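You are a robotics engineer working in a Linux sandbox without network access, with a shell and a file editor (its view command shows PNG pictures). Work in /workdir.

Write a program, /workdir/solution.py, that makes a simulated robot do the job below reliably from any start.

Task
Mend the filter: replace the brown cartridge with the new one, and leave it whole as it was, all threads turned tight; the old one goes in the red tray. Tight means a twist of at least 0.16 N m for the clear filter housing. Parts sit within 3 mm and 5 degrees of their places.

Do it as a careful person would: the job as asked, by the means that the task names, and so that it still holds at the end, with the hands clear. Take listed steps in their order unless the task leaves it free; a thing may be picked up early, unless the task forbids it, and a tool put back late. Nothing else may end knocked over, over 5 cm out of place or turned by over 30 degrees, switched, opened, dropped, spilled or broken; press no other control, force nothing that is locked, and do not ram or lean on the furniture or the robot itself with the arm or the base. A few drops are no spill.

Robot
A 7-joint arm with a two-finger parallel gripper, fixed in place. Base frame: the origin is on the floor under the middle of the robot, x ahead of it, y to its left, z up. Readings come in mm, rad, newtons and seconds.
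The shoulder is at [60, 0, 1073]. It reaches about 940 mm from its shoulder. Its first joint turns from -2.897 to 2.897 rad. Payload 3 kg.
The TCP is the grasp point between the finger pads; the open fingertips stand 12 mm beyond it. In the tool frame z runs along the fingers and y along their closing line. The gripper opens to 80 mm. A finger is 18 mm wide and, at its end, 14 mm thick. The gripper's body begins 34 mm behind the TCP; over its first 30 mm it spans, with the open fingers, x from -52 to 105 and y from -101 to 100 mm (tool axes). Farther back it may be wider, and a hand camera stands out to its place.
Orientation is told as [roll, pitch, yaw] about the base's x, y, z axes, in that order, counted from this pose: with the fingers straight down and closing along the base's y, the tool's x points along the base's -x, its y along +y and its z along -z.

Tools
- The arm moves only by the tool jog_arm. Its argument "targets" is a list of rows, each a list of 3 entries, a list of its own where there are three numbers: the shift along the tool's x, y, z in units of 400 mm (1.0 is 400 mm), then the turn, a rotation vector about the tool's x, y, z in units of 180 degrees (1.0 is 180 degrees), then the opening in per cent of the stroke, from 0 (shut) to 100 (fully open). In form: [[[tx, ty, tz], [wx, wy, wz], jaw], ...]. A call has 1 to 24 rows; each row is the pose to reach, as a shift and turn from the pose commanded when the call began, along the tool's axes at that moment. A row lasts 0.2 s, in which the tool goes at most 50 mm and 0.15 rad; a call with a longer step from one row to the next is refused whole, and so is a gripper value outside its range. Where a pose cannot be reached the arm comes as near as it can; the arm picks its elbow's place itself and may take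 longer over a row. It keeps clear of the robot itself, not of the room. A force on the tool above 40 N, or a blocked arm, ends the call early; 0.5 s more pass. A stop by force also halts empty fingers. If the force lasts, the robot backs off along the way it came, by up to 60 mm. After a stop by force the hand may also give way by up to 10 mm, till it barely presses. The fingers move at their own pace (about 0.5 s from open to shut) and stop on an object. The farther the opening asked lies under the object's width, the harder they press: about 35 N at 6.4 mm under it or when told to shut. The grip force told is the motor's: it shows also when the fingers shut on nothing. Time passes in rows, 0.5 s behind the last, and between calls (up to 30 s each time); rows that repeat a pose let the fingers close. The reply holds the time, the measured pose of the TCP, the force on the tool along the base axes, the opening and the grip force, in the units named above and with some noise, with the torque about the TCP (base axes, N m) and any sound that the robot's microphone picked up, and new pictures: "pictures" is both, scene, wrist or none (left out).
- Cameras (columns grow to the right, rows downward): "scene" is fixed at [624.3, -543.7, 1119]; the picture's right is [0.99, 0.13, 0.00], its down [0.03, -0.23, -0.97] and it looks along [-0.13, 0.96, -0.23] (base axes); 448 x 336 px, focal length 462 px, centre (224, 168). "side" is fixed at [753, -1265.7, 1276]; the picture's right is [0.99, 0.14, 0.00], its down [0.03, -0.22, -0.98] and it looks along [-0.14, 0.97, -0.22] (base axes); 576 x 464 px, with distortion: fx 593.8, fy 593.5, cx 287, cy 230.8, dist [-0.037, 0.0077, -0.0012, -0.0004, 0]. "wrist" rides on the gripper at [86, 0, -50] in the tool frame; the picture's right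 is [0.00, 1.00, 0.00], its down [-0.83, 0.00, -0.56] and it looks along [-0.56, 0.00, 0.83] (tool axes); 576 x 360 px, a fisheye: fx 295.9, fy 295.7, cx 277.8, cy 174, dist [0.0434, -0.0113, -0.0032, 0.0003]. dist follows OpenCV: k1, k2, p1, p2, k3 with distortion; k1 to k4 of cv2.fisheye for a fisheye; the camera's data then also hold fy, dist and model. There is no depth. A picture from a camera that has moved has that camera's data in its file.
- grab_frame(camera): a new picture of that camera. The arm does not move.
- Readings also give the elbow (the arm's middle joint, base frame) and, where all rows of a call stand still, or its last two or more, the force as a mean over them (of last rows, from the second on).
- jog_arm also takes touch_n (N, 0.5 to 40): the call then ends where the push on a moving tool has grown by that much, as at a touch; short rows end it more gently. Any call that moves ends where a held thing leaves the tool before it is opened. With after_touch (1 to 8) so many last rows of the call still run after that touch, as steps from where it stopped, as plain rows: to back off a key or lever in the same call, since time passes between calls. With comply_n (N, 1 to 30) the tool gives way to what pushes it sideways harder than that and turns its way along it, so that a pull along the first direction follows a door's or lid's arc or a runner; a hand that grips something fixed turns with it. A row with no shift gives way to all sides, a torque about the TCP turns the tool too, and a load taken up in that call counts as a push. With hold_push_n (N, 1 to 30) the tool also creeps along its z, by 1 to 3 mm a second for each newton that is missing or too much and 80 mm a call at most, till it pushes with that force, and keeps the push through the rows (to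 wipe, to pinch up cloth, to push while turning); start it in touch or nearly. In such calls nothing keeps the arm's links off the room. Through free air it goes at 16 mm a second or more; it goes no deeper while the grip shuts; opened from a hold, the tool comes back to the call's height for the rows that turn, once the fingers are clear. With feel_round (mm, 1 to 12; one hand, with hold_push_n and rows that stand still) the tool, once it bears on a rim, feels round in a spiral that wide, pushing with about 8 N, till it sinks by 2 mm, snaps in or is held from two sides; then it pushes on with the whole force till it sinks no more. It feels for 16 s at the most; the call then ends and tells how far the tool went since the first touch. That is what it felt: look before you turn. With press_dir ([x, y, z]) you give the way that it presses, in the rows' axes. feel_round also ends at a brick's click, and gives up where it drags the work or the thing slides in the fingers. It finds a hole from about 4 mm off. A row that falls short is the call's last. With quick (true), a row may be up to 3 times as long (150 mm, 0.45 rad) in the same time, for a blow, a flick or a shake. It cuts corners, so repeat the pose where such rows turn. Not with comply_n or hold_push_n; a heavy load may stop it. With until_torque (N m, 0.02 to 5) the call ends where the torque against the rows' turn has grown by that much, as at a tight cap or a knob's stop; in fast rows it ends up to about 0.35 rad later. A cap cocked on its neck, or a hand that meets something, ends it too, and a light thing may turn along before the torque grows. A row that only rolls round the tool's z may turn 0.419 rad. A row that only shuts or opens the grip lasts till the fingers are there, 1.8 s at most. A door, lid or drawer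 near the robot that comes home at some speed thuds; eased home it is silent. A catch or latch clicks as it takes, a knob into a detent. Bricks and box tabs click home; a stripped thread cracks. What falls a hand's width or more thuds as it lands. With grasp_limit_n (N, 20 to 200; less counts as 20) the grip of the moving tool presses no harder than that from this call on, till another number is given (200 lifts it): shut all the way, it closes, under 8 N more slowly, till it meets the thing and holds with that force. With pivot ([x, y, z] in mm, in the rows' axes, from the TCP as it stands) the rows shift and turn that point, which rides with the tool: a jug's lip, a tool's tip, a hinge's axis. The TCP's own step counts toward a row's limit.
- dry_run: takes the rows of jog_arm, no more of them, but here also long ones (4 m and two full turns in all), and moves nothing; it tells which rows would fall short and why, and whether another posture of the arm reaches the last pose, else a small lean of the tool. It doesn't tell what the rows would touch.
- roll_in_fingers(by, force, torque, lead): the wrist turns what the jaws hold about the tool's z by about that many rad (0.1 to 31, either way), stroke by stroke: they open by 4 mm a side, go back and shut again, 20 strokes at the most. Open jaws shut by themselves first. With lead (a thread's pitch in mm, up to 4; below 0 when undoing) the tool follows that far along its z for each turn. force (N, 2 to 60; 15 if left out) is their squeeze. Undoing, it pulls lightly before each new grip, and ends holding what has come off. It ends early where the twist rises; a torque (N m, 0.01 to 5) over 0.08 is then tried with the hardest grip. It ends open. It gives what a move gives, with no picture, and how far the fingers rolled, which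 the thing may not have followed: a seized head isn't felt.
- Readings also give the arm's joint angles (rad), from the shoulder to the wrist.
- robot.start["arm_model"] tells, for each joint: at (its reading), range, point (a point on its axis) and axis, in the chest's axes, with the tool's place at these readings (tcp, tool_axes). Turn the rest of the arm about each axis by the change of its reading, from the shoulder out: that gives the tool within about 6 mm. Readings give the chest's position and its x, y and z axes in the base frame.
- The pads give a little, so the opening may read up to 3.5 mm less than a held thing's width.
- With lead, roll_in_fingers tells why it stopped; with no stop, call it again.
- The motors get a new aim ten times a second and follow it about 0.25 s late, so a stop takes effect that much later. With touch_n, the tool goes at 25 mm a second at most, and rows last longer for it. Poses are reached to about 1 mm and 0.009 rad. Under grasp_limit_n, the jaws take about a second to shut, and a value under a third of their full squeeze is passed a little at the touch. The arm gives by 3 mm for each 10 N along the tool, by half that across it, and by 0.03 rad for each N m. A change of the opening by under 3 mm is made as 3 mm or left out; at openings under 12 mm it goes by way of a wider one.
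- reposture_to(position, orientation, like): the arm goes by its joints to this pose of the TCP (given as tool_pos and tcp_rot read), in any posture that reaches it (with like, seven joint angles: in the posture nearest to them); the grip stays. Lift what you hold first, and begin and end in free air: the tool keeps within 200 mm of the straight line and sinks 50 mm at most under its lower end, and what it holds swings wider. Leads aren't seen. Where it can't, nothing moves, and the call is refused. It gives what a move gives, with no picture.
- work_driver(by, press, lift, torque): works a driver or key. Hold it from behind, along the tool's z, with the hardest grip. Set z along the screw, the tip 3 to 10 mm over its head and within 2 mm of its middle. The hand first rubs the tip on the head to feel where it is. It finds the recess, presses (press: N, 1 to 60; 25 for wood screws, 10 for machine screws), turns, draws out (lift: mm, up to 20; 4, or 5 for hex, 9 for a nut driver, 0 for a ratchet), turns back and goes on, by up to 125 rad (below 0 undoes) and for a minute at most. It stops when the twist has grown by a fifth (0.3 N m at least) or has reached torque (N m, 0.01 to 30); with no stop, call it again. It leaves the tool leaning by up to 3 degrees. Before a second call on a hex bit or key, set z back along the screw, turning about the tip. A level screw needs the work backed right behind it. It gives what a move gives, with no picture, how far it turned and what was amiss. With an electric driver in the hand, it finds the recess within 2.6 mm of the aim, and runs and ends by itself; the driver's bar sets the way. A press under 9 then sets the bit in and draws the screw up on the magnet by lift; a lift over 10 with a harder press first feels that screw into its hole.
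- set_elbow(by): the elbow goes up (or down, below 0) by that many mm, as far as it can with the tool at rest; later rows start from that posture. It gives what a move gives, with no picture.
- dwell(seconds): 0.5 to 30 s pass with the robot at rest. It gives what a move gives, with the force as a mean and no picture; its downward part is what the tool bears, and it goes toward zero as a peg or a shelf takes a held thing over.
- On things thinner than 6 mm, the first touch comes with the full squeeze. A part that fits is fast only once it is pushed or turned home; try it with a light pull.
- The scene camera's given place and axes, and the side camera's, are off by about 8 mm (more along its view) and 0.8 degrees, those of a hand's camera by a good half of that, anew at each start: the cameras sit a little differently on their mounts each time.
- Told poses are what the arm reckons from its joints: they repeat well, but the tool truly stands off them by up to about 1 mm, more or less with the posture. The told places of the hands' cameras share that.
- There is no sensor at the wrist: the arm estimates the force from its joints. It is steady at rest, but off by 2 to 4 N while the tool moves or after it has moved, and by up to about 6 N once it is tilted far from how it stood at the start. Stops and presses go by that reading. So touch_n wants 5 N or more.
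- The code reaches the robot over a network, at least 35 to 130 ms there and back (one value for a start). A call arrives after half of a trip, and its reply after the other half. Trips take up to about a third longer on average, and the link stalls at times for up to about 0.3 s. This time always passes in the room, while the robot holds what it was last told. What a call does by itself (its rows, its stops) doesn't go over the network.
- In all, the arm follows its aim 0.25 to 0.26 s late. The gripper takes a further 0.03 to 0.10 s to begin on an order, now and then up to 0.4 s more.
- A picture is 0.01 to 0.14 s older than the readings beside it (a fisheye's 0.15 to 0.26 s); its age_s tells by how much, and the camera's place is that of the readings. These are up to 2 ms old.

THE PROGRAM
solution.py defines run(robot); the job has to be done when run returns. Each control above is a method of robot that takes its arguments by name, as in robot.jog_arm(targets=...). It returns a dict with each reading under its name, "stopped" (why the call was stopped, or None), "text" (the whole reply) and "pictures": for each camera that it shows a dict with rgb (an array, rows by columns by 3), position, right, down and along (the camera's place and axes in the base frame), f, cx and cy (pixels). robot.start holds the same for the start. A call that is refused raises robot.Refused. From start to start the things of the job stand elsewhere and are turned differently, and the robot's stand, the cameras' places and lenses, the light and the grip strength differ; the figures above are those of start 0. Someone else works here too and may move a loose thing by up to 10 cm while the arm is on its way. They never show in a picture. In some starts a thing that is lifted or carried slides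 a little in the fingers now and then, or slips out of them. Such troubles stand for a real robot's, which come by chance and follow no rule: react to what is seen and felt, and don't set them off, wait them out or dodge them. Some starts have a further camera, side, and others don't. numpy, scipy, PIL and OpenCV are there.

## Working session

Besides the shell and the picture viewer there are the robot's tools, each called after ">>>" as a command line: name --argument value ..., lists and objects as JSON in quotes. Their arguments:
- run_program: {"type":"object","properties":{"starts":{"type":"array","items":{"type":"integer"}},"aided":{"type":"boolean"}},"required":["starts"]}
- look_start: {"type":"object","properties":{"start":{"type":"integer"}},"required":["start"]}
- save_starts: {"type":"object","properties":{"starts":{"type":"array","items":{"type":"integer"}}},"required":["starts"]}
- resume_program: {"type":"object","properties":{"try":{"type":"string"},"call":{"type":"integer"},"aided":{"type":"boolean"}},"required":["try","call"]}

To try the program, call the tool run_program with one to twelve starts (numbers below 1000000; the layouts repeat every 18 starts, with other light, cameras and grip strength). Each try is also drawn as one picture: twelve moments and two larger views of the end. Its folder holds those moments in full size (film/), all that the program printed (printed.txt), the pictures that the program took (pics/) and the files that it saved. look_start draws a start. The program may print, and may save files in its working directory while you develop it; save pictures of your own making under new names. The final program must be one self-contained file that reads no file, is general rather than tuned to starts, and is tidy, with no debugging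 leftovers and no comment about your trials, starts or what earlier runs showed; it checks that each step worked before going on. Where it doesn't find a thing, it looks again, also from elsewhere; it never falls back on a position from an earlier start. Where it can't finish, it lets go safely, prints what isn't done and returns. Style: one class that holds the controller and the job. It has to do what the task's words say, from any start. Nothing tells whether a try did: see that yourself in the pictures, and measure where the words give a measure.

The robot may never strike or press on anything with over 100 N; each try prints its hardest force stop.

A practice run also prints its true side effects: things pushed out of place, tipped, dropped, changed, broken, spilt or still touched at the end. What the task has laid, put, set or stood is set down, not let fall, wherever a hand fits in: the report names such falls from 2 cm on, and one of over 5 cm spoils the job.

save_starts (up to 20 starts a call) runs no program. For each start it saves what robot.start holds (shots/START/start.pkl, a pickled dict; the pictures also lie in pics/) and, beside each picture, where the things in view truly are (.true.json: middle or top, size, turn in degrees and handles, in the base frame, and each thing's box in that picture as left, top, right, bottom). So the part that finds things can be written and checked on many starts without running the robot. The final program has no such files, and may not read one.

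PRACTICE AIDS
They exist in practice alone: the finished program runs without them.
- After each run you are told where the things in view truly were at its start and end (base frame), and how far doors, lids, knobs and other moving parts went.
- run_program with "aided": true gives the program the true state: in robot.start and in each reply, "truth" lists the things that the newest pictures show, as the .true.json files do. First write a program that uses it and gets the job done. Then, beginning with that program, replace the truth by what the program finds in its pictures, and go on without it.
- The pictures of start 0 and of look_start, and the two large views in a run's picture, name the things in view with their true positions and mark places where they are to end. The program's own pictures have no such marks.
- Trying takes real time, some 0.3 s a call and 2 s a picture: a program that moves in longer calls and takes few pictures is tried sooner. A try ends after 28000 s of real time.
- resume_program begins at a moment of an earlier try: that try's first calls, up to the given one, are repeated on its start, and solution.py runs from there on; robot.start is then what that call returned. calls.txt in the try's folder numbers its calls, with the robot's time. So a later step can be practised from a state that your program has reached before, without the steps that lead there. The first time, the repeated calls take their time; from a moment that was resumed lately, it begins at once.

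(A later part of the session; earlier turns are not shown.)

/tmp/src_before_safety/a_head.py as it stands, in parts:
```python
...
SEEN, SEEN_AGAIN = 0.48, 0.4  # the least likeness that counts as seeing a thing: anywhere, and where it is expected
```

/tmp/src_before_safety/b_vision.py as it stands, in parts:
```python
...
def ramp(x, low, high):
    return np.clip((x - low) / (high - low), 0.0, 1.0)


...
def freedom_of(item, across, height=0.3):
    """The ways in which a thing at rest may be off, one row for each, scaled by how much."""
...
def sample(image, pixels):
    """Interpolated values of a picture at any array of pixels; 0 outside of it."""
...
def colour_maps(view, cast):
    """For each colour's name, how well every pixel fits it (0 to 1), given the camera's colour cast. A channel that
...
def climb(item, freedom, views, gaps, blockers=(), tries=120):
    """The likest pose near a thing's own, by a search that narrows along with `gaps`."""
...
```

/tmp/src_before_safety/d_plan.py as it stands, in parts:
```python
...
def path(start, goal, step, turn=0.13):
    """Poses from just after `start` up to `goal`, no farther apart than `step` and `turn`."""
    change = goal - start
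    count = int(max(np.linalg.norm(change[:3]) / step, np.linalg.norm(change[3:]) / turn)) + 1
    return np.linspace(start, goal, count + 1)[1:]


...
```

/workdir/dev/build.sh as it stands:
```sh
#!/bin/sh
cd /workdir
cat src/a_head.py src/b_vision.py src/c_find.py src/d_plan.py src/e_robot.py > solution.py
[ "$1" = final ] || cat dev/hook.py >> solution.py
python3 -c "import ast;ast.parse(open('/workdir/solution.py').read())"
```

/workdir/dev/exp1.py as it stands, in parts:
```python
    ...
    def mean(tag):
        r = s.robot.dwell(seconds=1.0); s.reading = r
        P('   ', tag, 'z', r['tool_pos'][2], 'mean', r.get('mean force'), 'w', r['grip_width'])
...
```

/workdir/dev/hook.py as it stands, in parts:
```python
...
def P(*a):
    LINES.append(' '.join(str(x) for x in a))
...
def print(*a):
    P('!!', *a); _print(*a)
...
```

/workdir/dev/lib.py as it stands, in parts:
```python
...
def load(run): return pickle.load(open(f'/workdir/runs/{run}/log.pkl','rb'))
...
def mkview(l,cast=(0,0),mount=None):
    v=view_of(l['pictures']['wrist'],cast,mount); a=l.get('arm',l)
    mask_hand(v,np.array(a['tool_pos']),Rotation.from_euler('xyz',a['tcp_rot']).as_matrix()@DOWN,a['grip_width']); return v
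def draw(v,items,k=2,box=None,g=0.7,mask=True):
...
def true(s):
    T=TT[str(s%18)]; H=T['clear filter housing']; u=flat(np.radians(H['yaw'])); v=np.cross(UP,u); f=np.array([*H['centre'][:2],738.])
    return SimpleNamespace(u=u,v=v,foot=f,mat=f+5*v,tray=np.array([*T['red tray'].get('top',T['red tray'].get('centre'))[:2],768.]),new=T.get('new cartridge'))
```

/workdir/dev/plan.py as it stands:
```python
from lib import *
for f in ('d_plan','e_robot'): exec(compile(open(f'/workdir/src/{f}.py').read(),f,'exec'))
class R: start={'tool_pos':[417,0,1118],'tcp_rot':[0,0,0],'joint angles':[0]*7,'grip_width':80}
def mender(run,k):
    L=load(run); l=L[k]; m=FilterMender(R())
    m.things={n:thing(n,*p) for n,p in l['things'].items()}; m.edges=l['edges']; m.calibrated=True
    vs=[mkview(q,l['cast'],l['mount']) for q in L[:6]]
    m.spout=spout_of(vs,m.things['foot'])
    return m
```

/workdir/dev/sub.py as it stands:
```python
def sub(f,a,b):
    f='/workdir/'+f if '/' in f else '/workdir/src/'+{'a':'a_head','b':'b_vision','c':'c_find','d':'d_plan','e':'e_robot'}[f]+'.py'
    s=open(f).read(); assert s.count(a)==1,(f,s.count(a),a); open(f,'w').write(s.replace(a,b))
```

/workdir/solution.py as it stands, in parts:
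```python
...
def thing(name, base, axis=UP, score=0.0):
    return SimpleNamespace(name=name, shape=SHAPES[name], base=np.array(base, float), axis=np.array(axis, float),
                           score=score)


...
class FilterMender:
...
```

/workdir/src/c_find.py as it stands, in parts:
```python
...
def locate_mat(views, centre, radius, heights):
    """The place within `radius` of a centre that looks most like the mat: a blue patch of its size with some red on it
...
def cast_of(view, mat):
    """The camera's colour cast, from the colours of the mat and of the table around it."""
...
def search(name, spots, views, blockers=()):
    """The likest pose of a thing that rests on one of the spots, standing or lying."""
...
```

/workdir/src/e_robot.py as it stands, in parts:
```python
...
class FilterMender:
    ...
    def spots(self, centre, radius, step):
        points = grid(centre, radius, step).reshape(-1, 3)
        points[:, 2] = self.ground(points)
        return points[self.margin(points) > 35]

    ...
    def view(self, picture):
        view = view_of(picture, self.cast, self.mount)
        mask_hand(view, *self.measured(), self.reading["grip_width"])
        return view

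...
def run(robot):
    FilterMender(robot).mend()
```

View /workdir/dev/m.png

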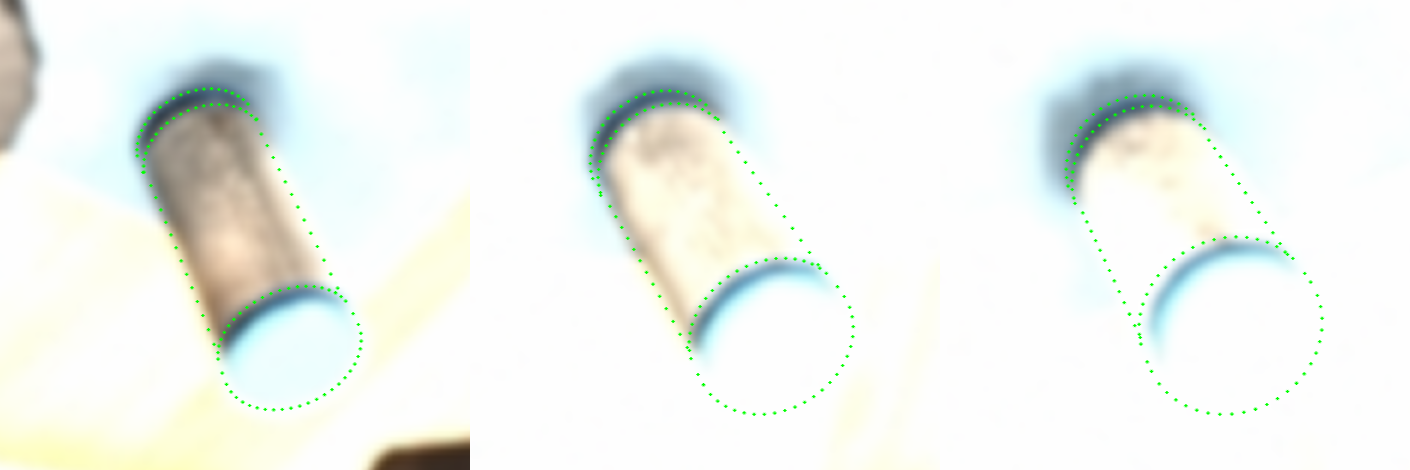

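```bash
cd /workdir/dev && python3 - <<'EOF'
from sub import sub
sub('e','''        closed = search("closed filter", self.spots(mat.base, 400, 10), views)
        if closed.score < SEEN:
''','''        closed = search("closed filter", self.spots(mat.base, 400, 10), views)
        closed = climb(closed, freedom_of(closed, 4, 12), views, (7, 6, 5, 4, 3))
        if closed.score < SEEN:
''')
EOF
cd /workdir && dev/build.sh && awk 'length>120' src/*.py
```

```text
(no output)
```

>>> run_program --starts '[238,8]' --aided true

```text
start 238: the program ran to its end; ended at 514 s after 219 calls; force stops 1, the hardest at 53 N; side effects: none; picture: runs/053_start238/film.png
truly, at the start (base frame, mm): new cartridge middle [383.0, 599.0, 789.0], turned 90.0 degrees; clear filter housing middle [470.0, 435.0, 830.0], turned -45.0 degrees; brown cartridge middle [470.0, 435.0, 823.0], turned -45.0 degrees; red tray top [615.0, 297.0, 742.0], turned -45.0 degrees
truly, at the end (base frame, mm): new cartridge middle [382.0, 599.0, 789.0], turned 90.0 degrees; clear filter housing middle [305.0, 365.0, 799.0], turned -26.0 degrees; brown cartridge middle [469.0, 433.0, 823.0], turned -46.0 degrees; red tray top [615.0, 297.0, 742.0], turned -45.0 degrees
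Setback: the housing did not stay as it was set down.
Setback: the housing is not where it was.
Setback: the housing is not where it was.
Setback: stopped in row 17: the force on the tool passed its limit at 53 N (the readings are from after the stop); the commanded pose is now the measured one.
Setback: the housing is not where it was.
Setback: the housing is not where it was.
Setback: the housing is not where it was.
Setback: the housing is not where it was.
Setback: the housing is not where it was.
Not done: put the brown cartridge in the tray; fit the new cartridge; screw the housing on tight.
END t=514 calls=219 pics=49 cpu=156

start 8: the program ran to its end; ended at 388 s after 219 calls; force stops 0; side effects: none; picture: runs/053_start8/film.png
truly, at the start (base frame, mm): new cartridge middle [514.0, 674.0, 789.0], turned 144.0 degrees; clear filter housing middle [612.0, 506.0, 830.0], turned -45.0 degrees; brown cartridge middle [612.0, 506.0, 823.0], turned -45.0 degrees; red tray top [757.0, 368.0, 742.0], turned -45.0 degrees; filter foot middle [624.0, 500.0, 771.0], turned -45.0 degrees; blue filter mat middle [615.0, 509.0, 734.0], turned -45.0 degrees
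truly, at the end (base frame, mm): new cartridge middle [612.0, 506.0, 823.0], turned 144.0 degrees; clear filter housing middle [612.0, 506.0, 830.0], turned -24.0 degrees; brown cartridge middle [755.0, 367.0, 793.0], turned -45.0 degrees; red tray top [757.0, 368.0, 742.0], turned -45.0 degrees; filter foot middle [624.0, 500.0, 771.0], turned -46.0 degrees; blue filter mat middle [615.0, 509.0, 734.0], turned -45.0 degrees
The filter is mended.
END t=388 calls=219 pics=28 cpu=19
```

```bash
cd /workdir && ls runs | tail -n 30 | tr '\n' ' '; grep -v "^  #" runs/053_start238/trace.txt | cut -c1-220 | head -150
```

```text
043_start229 043_start230 043_start231 044_start230 045_start212 045_start220 045_start222 045_start225 045_start229 045_start230 045_start232 045_start233 045_start234 045_start235 045_start236 045_start237 046_start238 046_start239 046_start240 046_start241 046_start242 046_start243 046_start244 046_start245 046_start246 046_start247 046_start248 046_start249 053_start238 053_start8 > get_bearings cpu 0
> locate leaflet cpu 3
   note True p2 leaflet [678.02 797.35 838.42] [ 0.57 -0.82  0.  ] 0.77 
   top 899.1 seen 904.4001327597746
> locate leaflet cpu 6
   note True p5 leaflet [598.76 915.92 862.81] [-0.99 -0.16  0.  ] 0.71 true [601.0, 754.0, 863.0] tilt 0 yaw -35.0
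> locate tray cpu 8
   note True p5 tray [613.92 295.18 768.06] [0.71 0.71 0.  ] 0.97 true [615.0, 297.0, 753.0] tilt 0 yaw -45.0
> locate new cartridge cpu 9
   note False p5 new cartridge [464.26 764.74 742.62] [-0.95  0.29  0.14] 0.38 true [383.0, 599.0, 789.0] tilt 0 yaw 90.0
> locate new cartridge cpu 17
   note False p8 new cartridge [425.84 835.31 739.4 ] [0.59 0.81 0.01] 0.47 true [383.0, 599.0, 789.0] tilt 0 yaw 90.0
> locate new cartridge cpu 24
   note True p11 new cartridge [380.06 601.11 789.79] [0. 0. 1.] 0.56 true [383.0, 599.0, 789.0] tilt 0 yaw 90.0
   mount [-0.28  6.36  9.95] [ 0.34 -0.16  0.29] foot [469.44 434.19 738.1 ] true [470.0, 435.0, 830.0] tilt 0 yaw -45.0
> tell_ends new cartridge cpu 32
   note True p12 new cartridge [382.09 598.87 789.1 ] [0. 0. 1.] 0.52 true [383.0, 599.0, 789.0] tilt 0 yaw 90.0
   ends new cartridge [382.09 598.87 789.1 ] [0. 0. 1.] 0.52 true [383.0, 599.0, 789.0] tilt 0 yaw 90.0
> take_housing_off cpu 32
> approach housing cpu 34
   note True p13 housing [469.71 434.26 829.68] [0. 0. 1.] 0.60 true [470.0, 435.0, 830.0] tilt 0 yaw -45.0
   note True p14 housing [469.6  434.29 829.68] [0. 0. 1.] 0.75 true [470.0, 435.0, 830.0] tilt 0 yaw -45.0
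> carry cpu 35
   held p15 housing [  0.07   0.57 125.85] [-0. -0. -1.] -> [  0.07   0.57 125.85] [-0. -0. -1.] [305.64 364.37 825.85] true [306.0, 365.0, 825.0] tilt 0 yaw -27.0
   lowered 0.1
   note False p16 housing [303.29 364.02 799.46] [0. 0. 1.] 0.34 true [305.0, 365.0, 799.0] tilt 0 yaw -26.0
!! Setback: the housing did not stay as it was set down.
> review cpu 36
   note False p19 foot [467.13 431.38 765.11] [0. 0. 1.] 0.44 true [481.0, 427.0, 771.0] tilt 0 yaw -46.0
   note False p19 foot [451.81 561.98 765.53] [0. 0. 1.] 0.19 true [481.0, 427.0, 771.0] tilt 0 yaw -46.0
   note True p19 tray [613.22 295.39 767.99] [0.71 0.71 0.  ] 0.86 true [615.0, 297.0, 753.0] tilt 0 yaw -45.0
   note False p19 housing [303.16 363.77 799.57] [0. 0. 1.] 0.45 true [305.0, 365.0, 799.0] tilt 0 yaw -26.0
> locate housing cpu 37
   note True p19 housing [-13.12 766.14 799.7 ] [0. 0. 1.] 0.62 true [305.0, 365.0, 799.0] tilt 0 yaw -26.0
   note True p19 new cartridge [380.36 599.84 789.32] [0. 0. 1.] 0.55 true [382.0, 599.0, 789.0] tilt 0 yaw 90.0
   note False p19 brown cartridge [418.78 566.55 822.2 ] [0. 0. 1.] 0.30 true [469.0, 433.0, 823.0] tilt 0 yaw -46.0
> locate brown cartridge cpu 50
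   note True p19 brown cartridge [463.3  436.17 753.43] [-0.98  0.16 -0.1 ] 0.66 true [469.0, 433.0, 823.0] tilt 0 yaw -46.0
> tell_ends housing cpu 55
   note False p20 housing [-16.27 765.97 799.73] [0. 0. 1.] 0.08 true [305.0, 365.0, 799.0] tilt 0 yaw -26.0
!! Setback: the housing is not where it was.
> review cpu 55
   note False p23 foot [456.71 570.83 765.22] [0. 0. 1.] 0.11 true [481.0, 427.0, 771.0] tilt 0 yaw -46.0
   note False p23 foot [473.19 776.38 756.71] [0. 0. 1.] 0.39 true [481.0, 427.0, 771.0] tilt 0 yaw -46.0
   note True p23 tray [613.38 295.34 767.91] [0.7  0.71 0.  ] 0.83 true [615.0, 297.0, 753.0] tilt 0 yaw -45.0
   note False p23 housing [-15.88 770.98 800.03] [0. 0. 1.] 0.44 true [305.0, 365.0, 799.0] tilt 0 yaw -26.0
> locate housing cpu 56
   note True p23 housing [536.13 -16.68 765.28] [-0.32  0.95 -0.03] 0.49 true [305.0, 365.0, 799.0] tilt 0 yaw -26.0
   note True p23 new cartridge [380.81 599.44 789.31] [0. 0. 1.] 0.51 true [382.0, 599.0, 789.0] tilt 0 yaw 90.0
   note True p23 brown cartridge [465.35 436.59 752.99] [-0.96  0.29 -0.07] 0.60 true [469.0, 433.0, 823.0] tilt 0 yaw -46.0
> tell_ends housing cpu 70
   note False p24 housing [532.83 -14.71 761.29] [-0.05  1.   -0.03] 0.38 true [305.0, 365.0, 799.0] tilt 0 yaw -26.0
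!! Setback: the housing is not where it was.
> review cpu 70
   note False p27 foot [472.46 778.61 756.69] [0. 0. 1.] 0.38 true [481.0, 427.0, 771.0] tilt 0 yaw -46.0
   note False p27 foot [472.65 778.3  756.63] [0. 0. 1.] 0.38 true [481.0, 427.0, 771.0] tilt 0 yaw -46.0
   note True p27 tray [613.26 295.31 767.86] [0.71 0.71 0.  ] 0.91 true [615.0, 297.0, 753.0] tilt 0 yaw -45.0
   note False p27 housing [539.69 -34.82 768.63] [-0.07  0.99  0.08] 0.43 true [305.0, 365.0, 799.0] tilt 0 yaw -26.0
> locate housing cpu 72
   note True p27 housing [518.01  38.83 759.39] [-0.71  0.7  -0.1 ] 0.57 true [305.0, 365.0, 799.0] tilt 0 yaw -26.0
   note True p27 new cartridge [380.52 599.59 789.42] [0. 0. 1.] 0.60 true [382.0, 599.0, 789.0] tilt 0 yaw 90.0
   note True p27 brown cartridge [462.61 437.72 752.1 ] [-0.99  0.1  -0.02] 0.53 true [469.0, 433.0, 823.0] tilt 0 yaw -46.0
> tell_ends housing cpu 86
   note True p28 housing [498.38  43.7  753.63] [-0.72  0.7  -0.01] 0.43 true [305.0, 365.0, 799.0] tilt 0 yaw -26.0
   ends housing [498.38  43.7  753.63] [-0.72  0.7  -0.01] 0.43 true [305.0, 365.0, 799.0] tilt 0 yaw -26.0
> bin_old cpu 87
> approach brown cartridge cpu 87
!! Setback: stopped in row 17: the force on the tool passed its limit at 53 N (the readings are from after the stop); the commanded pose is now the measured one.
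> review cpu 87
   note False p31 foot [473.21 780.04 756.88] [0. 0. 1.] 0.40 true [481.0, 427.0, 771.0] tilt 0 yaw -46.0
   note False p31 foot [472.9  779.85 756.91] [0. 0. 1.] 0.40 true [481.0, 427.0, 771.0] tilt 0 yaw -46.0
   note True p31 tray [613.35 295.15 767.83] [0.7  0.71 0.  ] 0.92 true [615.0, 297.0, 753.0] tilt 0 yaw -45.0
   note False p31 housing [502.88  46.61 752.92] [-0.7   0.71  0.01] 0.47 true [305.0, 365.0, 799.0] tilt 0 yaw -26.0
> locate housing cpu 88
   note True p31 housing [534.55 -37.53 763.66] [0.15 0.98 0.12] 0.53 true [305.0, 365.0, 799.0] tilt 0 yaw -26.0
   note True p31 new cartridge [380.57 599.4  789.29] [0. 0. 1.] 0.58 true [382.0, 599.0, 789.0] tilt 0 yaw 90.0
   note True p31 brown cartridge [463.63 435.72 753.63] [-0.99  0.14 -0.05] 0.64 true [469.0, 433.0, 823.0] tilt 0 yaw -46.0
> tell_ends housing cpu 101
   note False p32 housing [534.13 -27.75 770.98] [0.39 0.89 0.24] 0.28 true [305.0, 365.0, 799.0] tilt 0 yaw -26.0
!! Setback: the housing is not where it was.
> review cpu 101
   note False p35 foot [477.91 772.74 757.21] [0. 0. 1.] 0.48 true [481.0, 427.0, 771.0] tilt 0 yaw -46.0
   note False p35 foot [499.09 833.63 757.34] [0. 0. 1.] 0.36 true [481.0, 427.0, 771.0] tilt 0 yaw -46.0
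   note True p35 tray [613.45 295.18 767.81] [0.7  0.71 0.  ] 0.84 true [615.0, 297.0, 753.0] tilt 0 yaw -45.0
   note False p35 housing [534.25 -33.08 761.61] [-0.03  1.    0.03] 0.40 true [305.0, 365.0, 799.0] tilt 0 yaw -26.0
> locate housing cpu 102
   note True p35 housing [-22.93 776.23 800.  ] [0. 0. 1.] 0.60 true [305.0, 365.0, 799.0] tilt 0 yaw -26.0
   note True p35 new cartridge [380.88 599.24 789.28] [0. 0. 1.] 0.52 true [382.0, 599.0, 789.0] tilt 0 yaw 90.0
   note True p35 brown cartridge [464.79 435.06 754.28] [-0.97  0.24 -0.08] 0.63 true [469.0, 433.0, 823.0] tilt 0 yaw -46.0
> tell_ends housing cpu 114
   note False p36 housing [-23.3  775.54 800.28] [0. 0. 1.] 0.07 true [305.0, 365.0, 799.0] tilt 0 yaw -26.0
!! Setback: the housing is not where it was.
> review cpu 114
   note False p39 foot [504.33 829.16 756.9 ] [0. 0. 1.] 0.39 true [481.0, 427.0, 771.0] tilt 0 yaw -46.0
   note True p39 foot [473.19 777.58 756.94] [0. 0. 1.] 0.41 true [481.0, 427.0, 771.0] tilt 0 yaw -46.0
   note True p39 tray [613.12 295.28 767.78] [0.71 0.71 0.  ] 0.92 true [615.0, 297.0, 753.0] tilt 0 yaw -45.0
   note False p39 housing [-18.88 771.68 799.98] [0. 0. 1.] 0.37 true [305.0, 365.0, 799.0] tilt 0 yaw -26.0
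> locate housing cpu 116
   note True p39 housing [ -1.93 753.42 799.59] [0. 0. 1.] 0.57 true [305.0, 365.0, 799.0] tilt 0 yaw -26.0
   note True p39 new cartridge [380.37 599.54 789.45] [0. 0. 1.] 0.56 true [382.0, 599.0, 789.0] tilt 0 yaw 90.0
   note True p39 brown cartridge [461.08 437.41 755.36] [-0.99  0.09 -0.09] 0.49 true [469.0, 433.0, 823.0] tilt 0 yaw -46.0
> tell_ends housing cpu 128
   note False p40 housing [  0.25 755.75 799.81] [0. 0. 1.] 0.10 true [305.0, 365.0, 799.0] tilt 0 yaw -26.0
!! Setback: the housing is not where it was.
> review cpu 128
   note False p43 foot [476.54 774.47 757.14] [0. 0. 1.] 0.47 true [481.0, 427.0, 771.0] tilt 0 yaw -46.0
   note False p43 foot [471.98 778.04 757.01] [0. 0. 1.] 0.40 true [481.0, 427.0, 771.0] tilt 0 yaw -46.0
   note True p43 tray [613.27 295.21 767.55] [0.7  0.71 0.  ] 0.88 true [615.0, 297.0, 753.0] tilt 0 yaw -45.0
   note False p43 housing [ -3.68 756.11 799.61] [0. 0. 1.] 0.38 true [305.0, 365.0, 799.0] tilt 0 yaw -26.0
> locate housing cpu 130
   note True p43 housing [551.13 -32.6  764.89] [-0.32  0.95 -0.03] 0.54 true [305.0, 365.0, 799.0] tilt 0 yaw -26.0
   note True p43 new cartridge [380.51 599.52 789.32] [0. 0. 1.] 0.55 true [382.0, 599.0, 789.0] tilt 0 yaw 90.0
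   note True p43 brown cartridge [461.86 436.04 756.36] [-0.98  0.16 -0.09] 0.59 true [469.0, 433.0, 823.0] tilt 0 yaw -46.0
> tell_ends housing cpu 142
   note False p44 housing [542.23 -40.5  761.29] [-0.76  0.62 -0.17] 0.36 true [305.0, 365.0, 799.0] tilt 0 yaw -26.0
!! Setback: the housing is not where it was.
> review cpu 142
   note False p47 foot [472.83 777.38 756.96] [0. 0. 1.] 0.40 true [481.0, 427.0, 771.0] tilt 0 yaw -46.0
   note False p47 foot [496.73 833.35 757.45] [0. 0. 1.] 0.38 true [481.0, 427.0, 771.0] tilt 0 yaw -46.0
   note True p47 tray [613.6  295.29 767.47] [0.7  0.71 0.  ] 0.83 true [615.0, 297.0, 753.0] tilt 0 yaw -45.0
   note False p47 housing [549.33 -34.06 766.52] [-0.26  0.96 -0.07] 0.42 true [305.0, 365.0, 799.0] tilt 0 yaw -26.0
> locate housing cpu 144
   note True p47 housing [-24.43 779.88 799.48] [0. 0. 1.] 0.63 true [305.0, 365.0, 799.0] tilt 0 yaw -26.0
   note True p47 new cartridge [380.84 599.41 789.41] [0. 0. 1.] 0.52 true [382.0, 599.0, 789.0] tilt 0 yaw 90.0
   note True p47 brown cartridge [462.74 431.23 761.7 ] [-0.99  0.05 -0.16] 0.65 true [469.0, 433.0, 823.0] tilt 0 yaw -46.0
> tell_ends housing cpu 156
   note False p48 housing [-25.74 778.09 799.34] [0. 0. 1.] 0.08 true [305.0, 365.0, 799.0] tilt 0 yaw -26.0
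!! Setback: the housing is not where it was.
!! Not done: put the brown cartridge in the tray; fit the new cartridge; screw the housing on tight.
```

View /workdir/runs/053_start238/film.png

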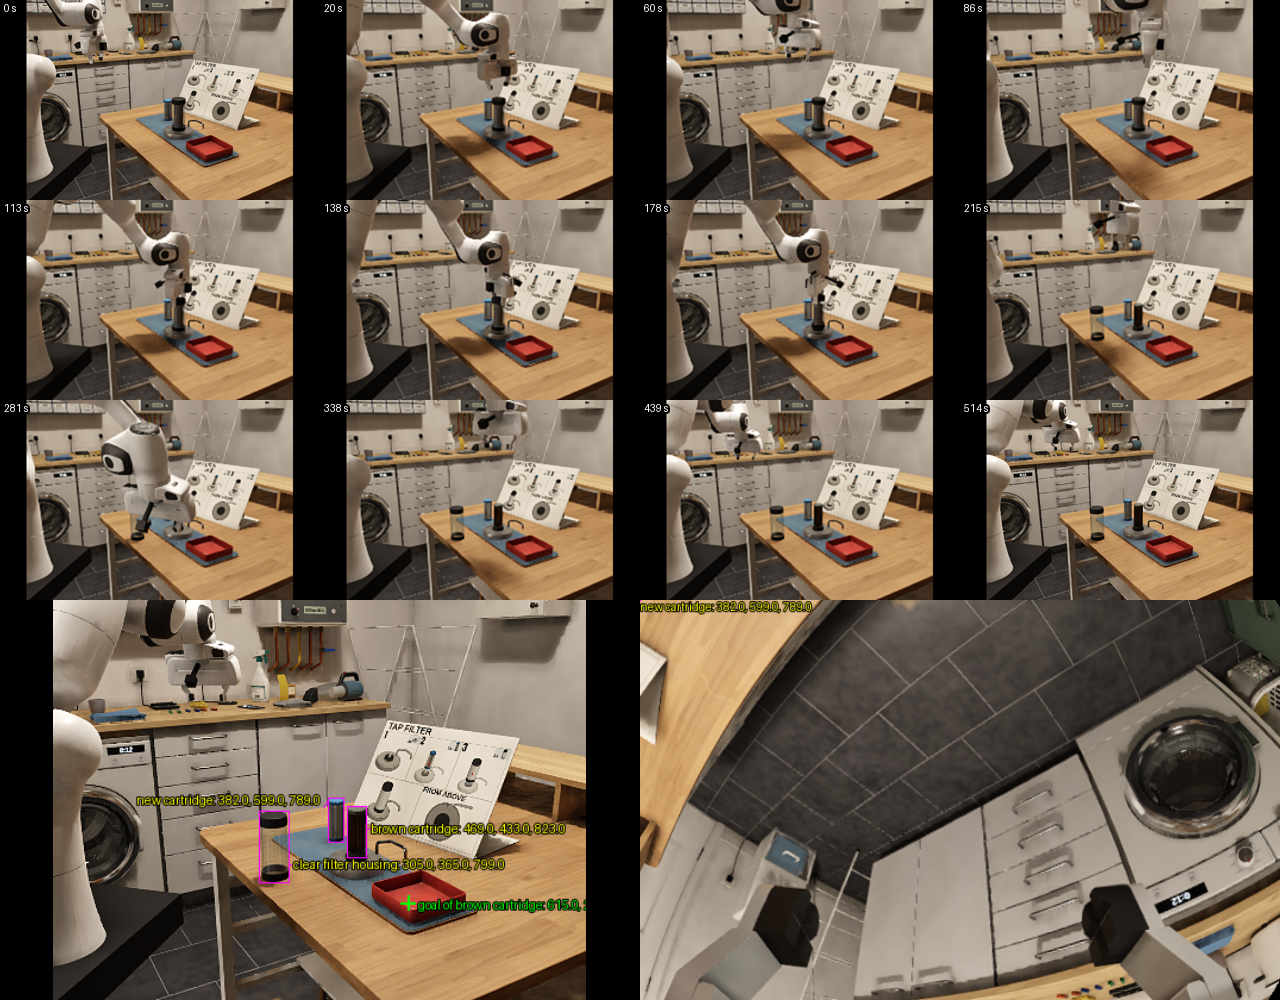

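```bash
cd /workdir/dev && diff /tmp/src_before_tidy/b_vision.py ../src/b_vision.py; diff /tmp/src_before_tidy/c_find.py ../src/c_find.py
```

```text
123,126c123,127
< def colour_maps(tones, cast):
<     """For each colour's name, how well every pixel fits it (0 to 1), given the camera's colour cast."""
<     warm, green = tones[..., 1] - cast[0], tones[..., 2] - cast[1]
<     light = np.exp(tones[..., 0] - np.percentile(tones[::4, ::4, 0], 75))
---
> def colour_maps(view, cast):
>     """For each colour's name, how well every pixel fits it (0 to 1), given the camera's colour cast. A channel that
>     is burnt out leaves the colour in doubt."""
>     warm, green = view.tones[..., 1] - cast[0], view.tones[..., 2] - cast[1]
>     light = np.exp(view.tones[..., 0] - np.percentile(view.tones[::4, ::4, 0], 75))
129a131
>     burnt = ramp(view.rgb, 246, 252)
130a133
>         "burnt": burnt.min(-1),
132,133c135,136
<         "blue": ramp(warm, -0.08, -0.22),
<         "wood": ramp(warm, 0.1, 0.25) * (1 - red) * ramp(light, 0.1, 0.2),
---
>         "blue": np.maximum(ramp(warm, -0.08, -0.22), 0.6 * burnt[..., 2]),
>         "wood": np.maximum(ramp(warm, 0.1, 0.25) * ramp(light, 0.1, 0.2), 0.6 * burnt[..., 0]) * (1 - red),
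155c158
<     view.colours = colour_maps(view.tones, cast)
---
>     view.colours = colour_maps(view, cast)
178c181,182
<     for out, reach, run, span in ((along, plate.length, across, plate.width), (across, plate.width, along, plate.length)):
---
>     sides = (along, plate.length), (across, plate.width)
>     for (out, reach), (run, span) in (sides, sides[::-1]):
274a279
>             counts *= 1 - sample(view.colours["burnt"], inner) * sample(view.colours["burnt"], outer)
30c30,31
<     """The place that looks most like the mat: a blue patch of its size with some red on it and bare table around."""
---
>     """The place within `radius` of a centre that looks most like the mat: a blue patch of its size with some red on it
>     and bare table around."""
37c38,39
<         points = grid(np.array([*centre[:2], height]), radius, step)
---
>         points = grid(np.array([*centre[:2], height]), radius + 200, step)
>         near = np.linalg.norm((points - centre)[..., :2], axis=-1) < radius
41c43
<             scores = (blue_share + red_share) * cv2.filter2D(wood, -1, around) * (0.25 + 5 * red_share)
---
>             scores = near * (blue_share + red_share) * cv2.filter2D(wood, -1, around) * (0.25 + 5 * red_share)
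68,70c70,72
<     background = [colours_at(views, foot.base + spouts[:, 5:] * (scale, scale, 1) - 3 * UP, "wood", "blue", "red").sum(0)
<                   for scale in (0.85, 1.0, 1.15)]
<     return spouts[(np.minimum(background[0], background[2]) - background[1]).mean(1).argmax()]
---
>     lines = [foot.base + spouts[:, 5:] * (scale, scale, 1) - 3 * UP for scale in (0.85, 1.0, 1.15)]
>     inner, middle, outer = (colours_at(views, line, "wood", "blue", "red").sum(0) for line in lines)
>     return spouts[(np.minimum(inner, outer) - middle).mean(1).argmax()]
77,78c79,81
<         gap, colour = shape.width / 12, shape.colour
<         ways = [(shape.height + np.sin(shape.lean) * shape.width / 2, axis) for axis in flat(np.arange(36) * np.pi / 18)]
---
>         gap, colour, probes = shape.width / 12, shape.colour, (0.0, 0.45 * shape.length)
>         height = shape.height + np.sin(shape.lean) * shape.width / 2
>         ways = [(height, axis) for axis in flat(np.arange(36) * np.pi / 18)]
80c83
<         gap, colour = 7.0, shape[1].colour if name in (NEW, OLD) else "clear"
---
>         gap, colour, probes = 7.0, shape[1].colour if name in (NEW, OLD) else "clear", (0.0,)
86c89
<     likely = colours_at(views, middles, colour)[0] > 0.3
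---
>     likely = np.any([colours_at(views, middles + probe * axes, colour)[0] > 0.3 for probe in probes], 0)
```

```bash
cd /workdir/dev && python3 - <<'EOF'
from sub import sub
sub('b','''def colour_maps(view, cast):
    """For each colour's name, how well every pixel fits it (0 to 1), given the camera's colour cast. A channel that
    is burnt out leaves the colour in doubt."""
    warm, green = view.tones[..., 1] - cast[0], view.tones[..., 2] - cast[1]
    light = np.exp(view.tones[..., 0] - np.percentile(view.tones[::4, ::4, 0], 75))
''','''def colour_maps(tones, cast):
    """For each colour's name, how well every pixel fits it (0 to 1), given the camera's colour cast."""
    warm, green = tones[..., 1] - cast[0], tones[..., 2] - cast[1]
    light = np.exp(tones[..., 0] - np.percentile(tones[::4, ::4, 0], 75))
''')
sub('b','''    burnt = ramp(view.rgb, 246, 252)
''','')
sub('b','''        "burnt": burnt.min(-1),
''','')
sub('b','''        "blue": np.maximum(ramp(warm, -0.08, -0.22), 0.6 * burnt[..., 2]),
        "wood": np.maximum(ramp(warm, 0.1, 0.25) * ramp(light, 0.1, 0.2), 0.6 * burnt[..., 0]) * (1 - red),
''','''        "blue": ramp(warm, -0.08, -0.22),
        "wood": ramp(warm, 0.1, 0.25) * (1 - red) * ramp(light, 0.1, 0.2),
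''')
sub('b','colour_maps(view, cast)\n    view.eye','colour_maps(view.tones, cast)\n    view.eye')
sub('b','''            counts *= 1 - sample(view.colours["burnt"], inner) * sample(view.colours["burnt"], outer)
''','')
sub('e','colour_maps(view, self.cast)','colour_maps(view.tones, self.cast)')
sub('e','''        closed = climb(closed, freedom_of(closed, 4, 12), views, (7, 6, 5, 4, 3))
''','')
EOF
diff /tmp/src_before_tidy/b_vision.py ../src/b_vision.py
cat > mat2.py <<'EOF'
from plan import *
from multiprocessing import Pool
def one(run):
    s=int(run.split('start')[1]); L=load(run); T=true(s)
    views=[mkview(l) for l in L[:3]]
    mat=locate_mat(views,T.mat+[20,20,0],400,725+np.arange(-140,141,14))
    burnt=np.mean([(np.asarray(l['pictures']['wrist']['rgb']).min(-1)>250).mean() for l in L[:3]])
    return [s,mat.score,np.hypot(*(mat.base-T.mat)[:2]),mat.base[2]-738,burnt]
if __name__=='__main__':
    runs={}
    for r in sorted(os.listdir('/workdir/runs')):
        if os.path.exists(f'/workdir/runs/{r}/log.pkl') and int(r[:3])>=20 and 'start' in r:
            try:
                L=load(r)
                if 'pictures' in L[0] and not L[0].get('things',{}).get('foot'): runs[r.split('start')[1]]=r
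            except Exception as e: pass
    with Pool(2) as P: X=np.array(P.map(one,list(runs.values())))
    print(len(X)); print(X[np.argsort(X[:,1])][:10]); print(X[np.argsort(-X[:,4])][:8]); print(np.percentile(X,[0,5,50,95,100],axis=0))
EOF
time OMP_NUM_THREADS=1 python3 mat2.py
```

```text
178c178,179
<     for out, reach, run, span in ((along, plate.length, across, plate.width), (across, plate.width, along, plate.length)):
---
>     sides = (along, plate.length), (across, plate.width)
>     for (out, reach), (run, span) in (sides, sides[::-1]):
113
[[ 238.      0.05  400.   -111.      0.38]
 [ 168.      0.21   20.      1.      0.  ]
 [ 246.      0.32    0.    -13.      0.  ]
 [   8.      0.32    0.      1.      0.13]
 [  17.      0.33   20.     29.      0.  ]
 [ 126.      0.37    0.      1.      0.  ]
 [ 244.      0.39   20.     29.      0.  ]
 [ 119.      0.41   20.     29.      0.  ]
 [ 231.      0.42    0.      1.      0.  ]
 [  10.      0.42    0.      1.      0.  ]]
[[ 238.      0.05  400.   -111.      0.38]
 [   8.      0.32    0.      1.      0.13]
 [ 132.      0.52    0.      1.      0.07]
 [ 224.      0.49   20.     29.      0.05]
 [   4.      0.49   20.     29.      0.03]
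 [ 240.      0.51    0.    -13.      0.01]
 [  16.      0.51    0.      1.      0.01]
 [ 237.      0.43    0.      1.      0.01]]
[[   0.      0.05    0.   -111.      0.  ]
 [   7.6     0.38    0.    -13.      0.  ]
 [ 150.      0.5    20.     15.      0.  ]
 [ 243.4     0.51   20.     29.      0.01]
 [ 249.      0.54  400.     43.      0.38]]
real	1m0.940s
user	1m44.281s
sys	0m4.698s
```

```bash
cd /workdir/dev && cat > t168.py <<'EOF'
from plan import *
rows=[]
for s in (168,246,17):
    run=sorted(glob.glob(f'/workdir/runs/*_start{s}'))[-1].split('/')[-1]
    L=load(run); views=[mkview(l) for l in L[:3]]; T=true(s)
    mat=locate_mat(views,T.mat+[20,20,0],400,725+np.arange(-140,141,14)); c=cast_of(views[1],mat); print(run,mat.score,c)
    v=views[1]
    rows.append(np.hstack([draw(v,[],1,g=1,mask=False),np.uint8(255*np.dstack([v.colours['blue'],v.colours['wood'],v.colours['red']]))]))
cv2.imwrite('m.png',np.vstack(rows))
EOF
python3 t168.py
```

```text
028_start168 0.21488316 [ 0.21 -0.02]
046_start246 0.32075906 [0.18 0.01]
026_start17 0.33120576 [ 0.16 -0.01]
```

View /workdir/dev/m.png

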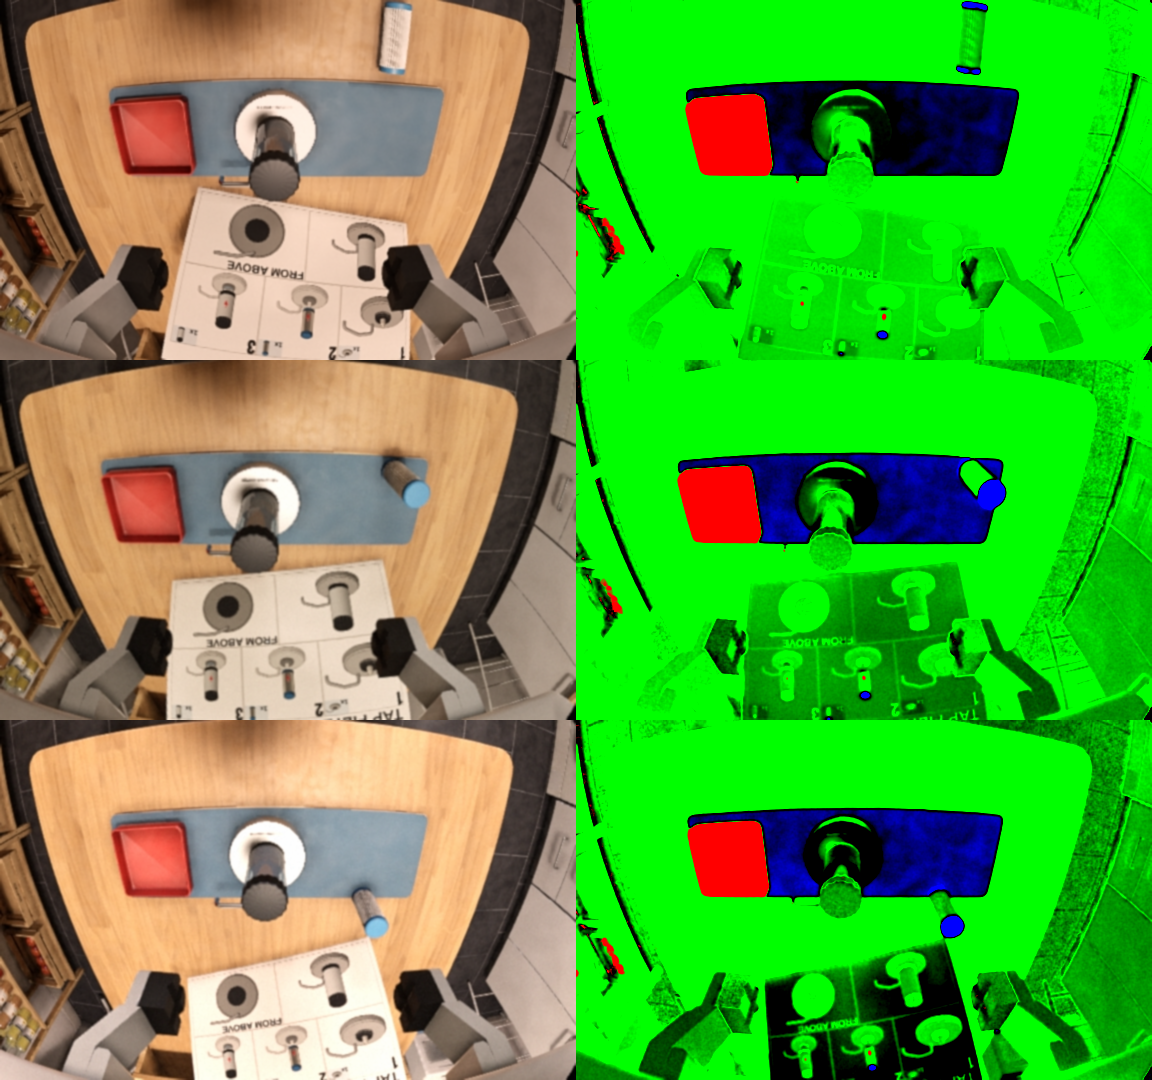

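```bash
cd /workdir/dev && python3 - <<'EOF'
from sub import sub
sub('e','''class Setback(Exception):
    """A step did not work out. The job goes on from whatever a new look shows."""


''','')
sub('a','''RISE = np.array([0.0, 0.0, 1.0, 0.0, 0.0])

''','''RISE = np.array([0.0, 0.0, 1.0, 0.0, 0.0])


class Setback(Exception):
    """A step did not work out. The job goes on from whatever a new look shows."""


''')
sub('c','''                best = thing("mat", points.reshape(-1, 3)[scores.argmax()], axis, scores.max())
    return best
''','''                best = thing("mat", points.reshape(-1, 3)[scores.argmax()], axis, scores.max())
    if best.score < 0.1:
        raise Setback("the mat is not to be seen")
    return best
''')
sub('c','inside[:, 0] < np.median','inside[:, 0] <= np.median')
sub('e','''        if self.things["mat"].score < 0.17:
            raise Setback("the mat is not to be seen")
''','')
EOF
cd /workdir && awk 'length>120' src/*.py; cat dev/hook.py | head -80; dev/build.sh && cat >> solution.py <<'EOF'

_first = FilterMender.first_views
def _forced(self):
    if not hasattr(self, 'once'):
        self.once = True
        raise Setback("forced")
    return _first(self)
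FilterMender.first_views = _forced
EOF
```

```text
# ======== dev logging
import pickle, time, traceback
np.set_printoptions(precision=2, suppress=True, linewidth=200)
LOG = []
LINES = []
def P(*a):
    LINES.append(' '.join(str(x) for x in a))
class Spy:
    def __init__(s, robot):
        s.r = robot; s.start = robot.start; s.Refused = robot.Refused; s.n = 0; s.last = robot.start; s.truth = {}
    def __getattr__(s, k):
        f = getattr(s.r, k)
        def g(**kw):
            r = f(**kw); s.n += 1
            for t in r.get('truth', []):
                if 'centre' in t: s.truth[t['name']] = t
            if k == 'grab_frame':
                LOG.append(dict(pictures=r['pictures'], truth=r.get('truth', []), n=s.n, arm={q: s.last[q] for q in ('tool_pos', 'tcp_rot', 'grip_width')}, cast=s.m.cast, mount=s.m.mount.copy(), edges=s.m.edges, held=s.m.held and (s.m.held.name, s.m.held.base, s.m.held.axis), things={q: (i.base.copy(), i.axis.copy()) for q, i in s.m.things.items()}))
                P('  #%d pic %d' % (s.n, len(LOG) - 1))
            elif k == 'dry_run':
                P('  #%d dry' % s.n, {q: v for q, v in r.items() if q != 'truth'})
            else:
                s.last = r
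                o = {q: v for q, v in kw.items() if q != 'targets'}
                P('  #%d t%.1f n%d' % (s.n, r['clock'], len(kw.get('targets', []))), o or '', r['tool_pos'], r['tcp_rot'], 'F', r['contact_force'], 'Tz', r['ft_torque'][2], 'w', r['grip_width'], 'q', np.array(r['joint angles']), 'elb', np.round(r['elbow']), (r['stopped'] or '')[:(200 if 'feel_round' in kw else 60)], r.get('heard') or '')
            return r
        return g
def desc(i):
    return '%s %s %s %.2f' % (i.name, middle_of(i), i.axis, i.score) if i else 'None'
_track = track
def track(item, *a, **k):
    r = _track(item, *a, **k); track.last = r; return r
class Dev(FilterMender):
    def tru(s, name):
        for k, t in s.robot.truth.items():
            if name.split()[0] in k and 'centre' in t: return 'true %s tilt %s yaw %s' % (t['centre'], t.get('tilt'), t.get('yaw'))
        return ''
    def note(s, item, views, least):
        ok = super().note(item, views, least)
        P('   note', ok, 'p%d' % (len(LOG) - 1), desc(s.things.get(item.name) if ok else item), s.tru(item.name)); return ok
    def measure_held(s, view):
        b = s.held; super().measure_held(view)
        P('   held', 'p%d' % (len(LOG) - 1), b.name, b.base, b.axis, '->', s.held.base, s.held.axis, middle_of(in_room(s.held, *s.measured())), s.tru(b.name))
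    def feel_top(s, item):
        h = super().feel_top(item); P('   top', h, 'seen', item.base[2] + 161); return h
    def lower(s, goal):
        h = super().lower(goal); P('   lowered %.1f' % h); return h
def _trace(k):
    def g(s, *a, **kw):
        P('>', k, *[round(x, 2) if isinstance(x, float) else x for x in a if isinstance(x, (str, float))], 'cpu %.0f' % time.process_time())
        r = getattr(FilterMender, k)(s, *a, **kw)
        if k == 'get_bearings': P('   mount', s.mount[:3], np.degrees(s.mount[3:]), 'foot', s.things['foot'].base, s.tru('housing'))
        if k == 'tell_ends': P('   ends', desc(s.things[a[0]]), s.tru(a[0]))
        return r
    setattr(Dev, k, g)
for _k in ('get_bearings', 'stand_up', 'take_housing_off', 'bin_old', 'fit_part', 'screw_housing_on', 'review', 'approach', 'carry', 'tell_ends', 'free_hand', 'locate', 'shove', 'make_room'):
    _trace(_k)
_print = print
def print(*a):
    P('!!', *a); _print(*a)
def run(robot):
    spy = Spy(robot); m = Dev(spy); spy.m = m
    try:
        m.mend()
    except Exception:
        P(traceback.format_exc()); _print(traceback.format_exc()[-700:])
    open('trace.txt', 'w').write('\n'.join(LINES) + '\n')
    pickle.dump(LOG, open('log.pkl', 'wb'))
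    _print('END t=%.0f calls=%d pics=%d cpu=%.0f' % (spy.last['clock'], spy.n, len(LOG), time.process_time()))
```

>>> run_program --starts '[238,1075,1054]' --aided true

```text
start 238: the program ran to its end; ended at 301 s after 238 calls; force stops 0; side effects: none; picture: runs/054_start238/film.png
truly, at the start (base frame, mm): new cartridge middle [383.0, 599.0, 789.0], turned 90.0 degrees; clear filter housing middle [470.0, 435.0, 830.0], turned -45.0 degrees; brown cartridge middle [470.0, 435.0, 823.0], turned -45.0 degrees; red tray top [615.0, 297.0, 742.0], turned -45.0 degrees
truly, at the end (base frame, mm): new cartridge middle [383.0, 599.0, 789.0], turned 90.0 degrees; clear filter housing middle [470.0, 435.0, 830.0], turned -45.0 degrees; brown cartridge middle [470.0, 435.0, 823.0], turned -45.0 degrees; red tray top [615.0, 297.0, 742.0], turned -45.0 degrees; filter foot middle [482.0, 429.0, 771.0], turned -45.0 degrees; blue filter mat middle [474.0, 438.0, 734.0], turned -45.0 degrees
Setback: forced.
Setback: the mat is not to be seen.
Setback: the mat is not to be seen.
Setback: the mat is not to be seen.
Setback: the mat is not to be seen.
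Setback: the mat is not to be seen.
Setback: the mat is not to be seen.
Setback: the mat is not to be seen.
Setback: the mat is not to be seen.
Not done: put the brown cartridge in the tray; fit the new cartridge; screw the housing on tight.
END t=301 calls=238 pics=80 cpu=18

start 1075: the program ran to its end; ended at 478 s after 279 calls; force stops 0; side effects: none; picture: runs/054_start1075/film.png
truly, at the start (base frame, mm): new cartridge middle [359.0, 557.0, 750.0], turned 128.0 degrees; clear filter housing middle [647.0, 470.0, 830.0], turned -45.0 degrees; brown cartridge middle [647.0, 470.0, 823.0], turned -45.0 degrees; red tray top [792.0, 332.0, 742.0], turned -45.0 degrees; filter foot middle [659.0, 464.0, 771.0], turned -45.0 degrees
truly, at the end (base frame, mm): new cartridge middle [648.0, 471.0, 823.0], turned -56.0 degrees; clear filter housing middle [648.0, 471.0, 830.0], turned -42.0 degrees; brown cartridge middle [793.0, 333.0, 793.0], turned -45.0 degrees; red tray top [792.0, 332.0, 742.0], turned -45.0 degrees; filter foot middle [660.0, 465.0, 771.0], turned -46.0 degrees; blue filter mat middle [651.0, 474.0, 734.0], turned -45.0 degrees
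Setback: forced.
The filter is mended.
END t=478 calls=279 pics=41 cpu=22

start 1054: the program ran to its end; ended at 503 s after 310 calls; force stops 0; side effects: none; picture: runs/054_start1054/film.png
truly, at the start (base frame, mm): new cartridge middle [289.0, 578.0, 789.0], turned -26.0 degrees; clear filter housing middle [470.0, 506.0, 830.0], turned -45.0 degrees; brown cartridge middle [470.0, 506.0, 823.0], turned -45.0 degrees; red tray top [615.0, 368.0, 742.0], turned -45.0 degrees; red tray middle [615.0, 368.0, 753.0], turned -45.0 degrees; filter foot middle [482.0, 500.0, 771.0], turned -45.0 degrees
truly, at the end (base frame, mm): new cartridge middle [468.0, 507.0, 823.0], turned -40.0 degrees; clear filter housing middle [468.0, 508.0, 830.0], turned -48.0 degrees; brown cartridge middle [618.0, 368.0, 793.0], turned -48.0 degrees; red tray top [616.0, 367.0, 742.0], turned -45.0 degrees; filter foot middle [479.0, 500.0, 771.0], turned -55.0 degrees; blue filter mat middle [474.0, 509.0, 734.0], turned -45.0 degrees
Setback: forced.
Setback: the filter is not to be seen.
Setback: the arm fell short of a pose.
The filter is mended.
END t=503 calls=310 pics=56 cpu=23
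```

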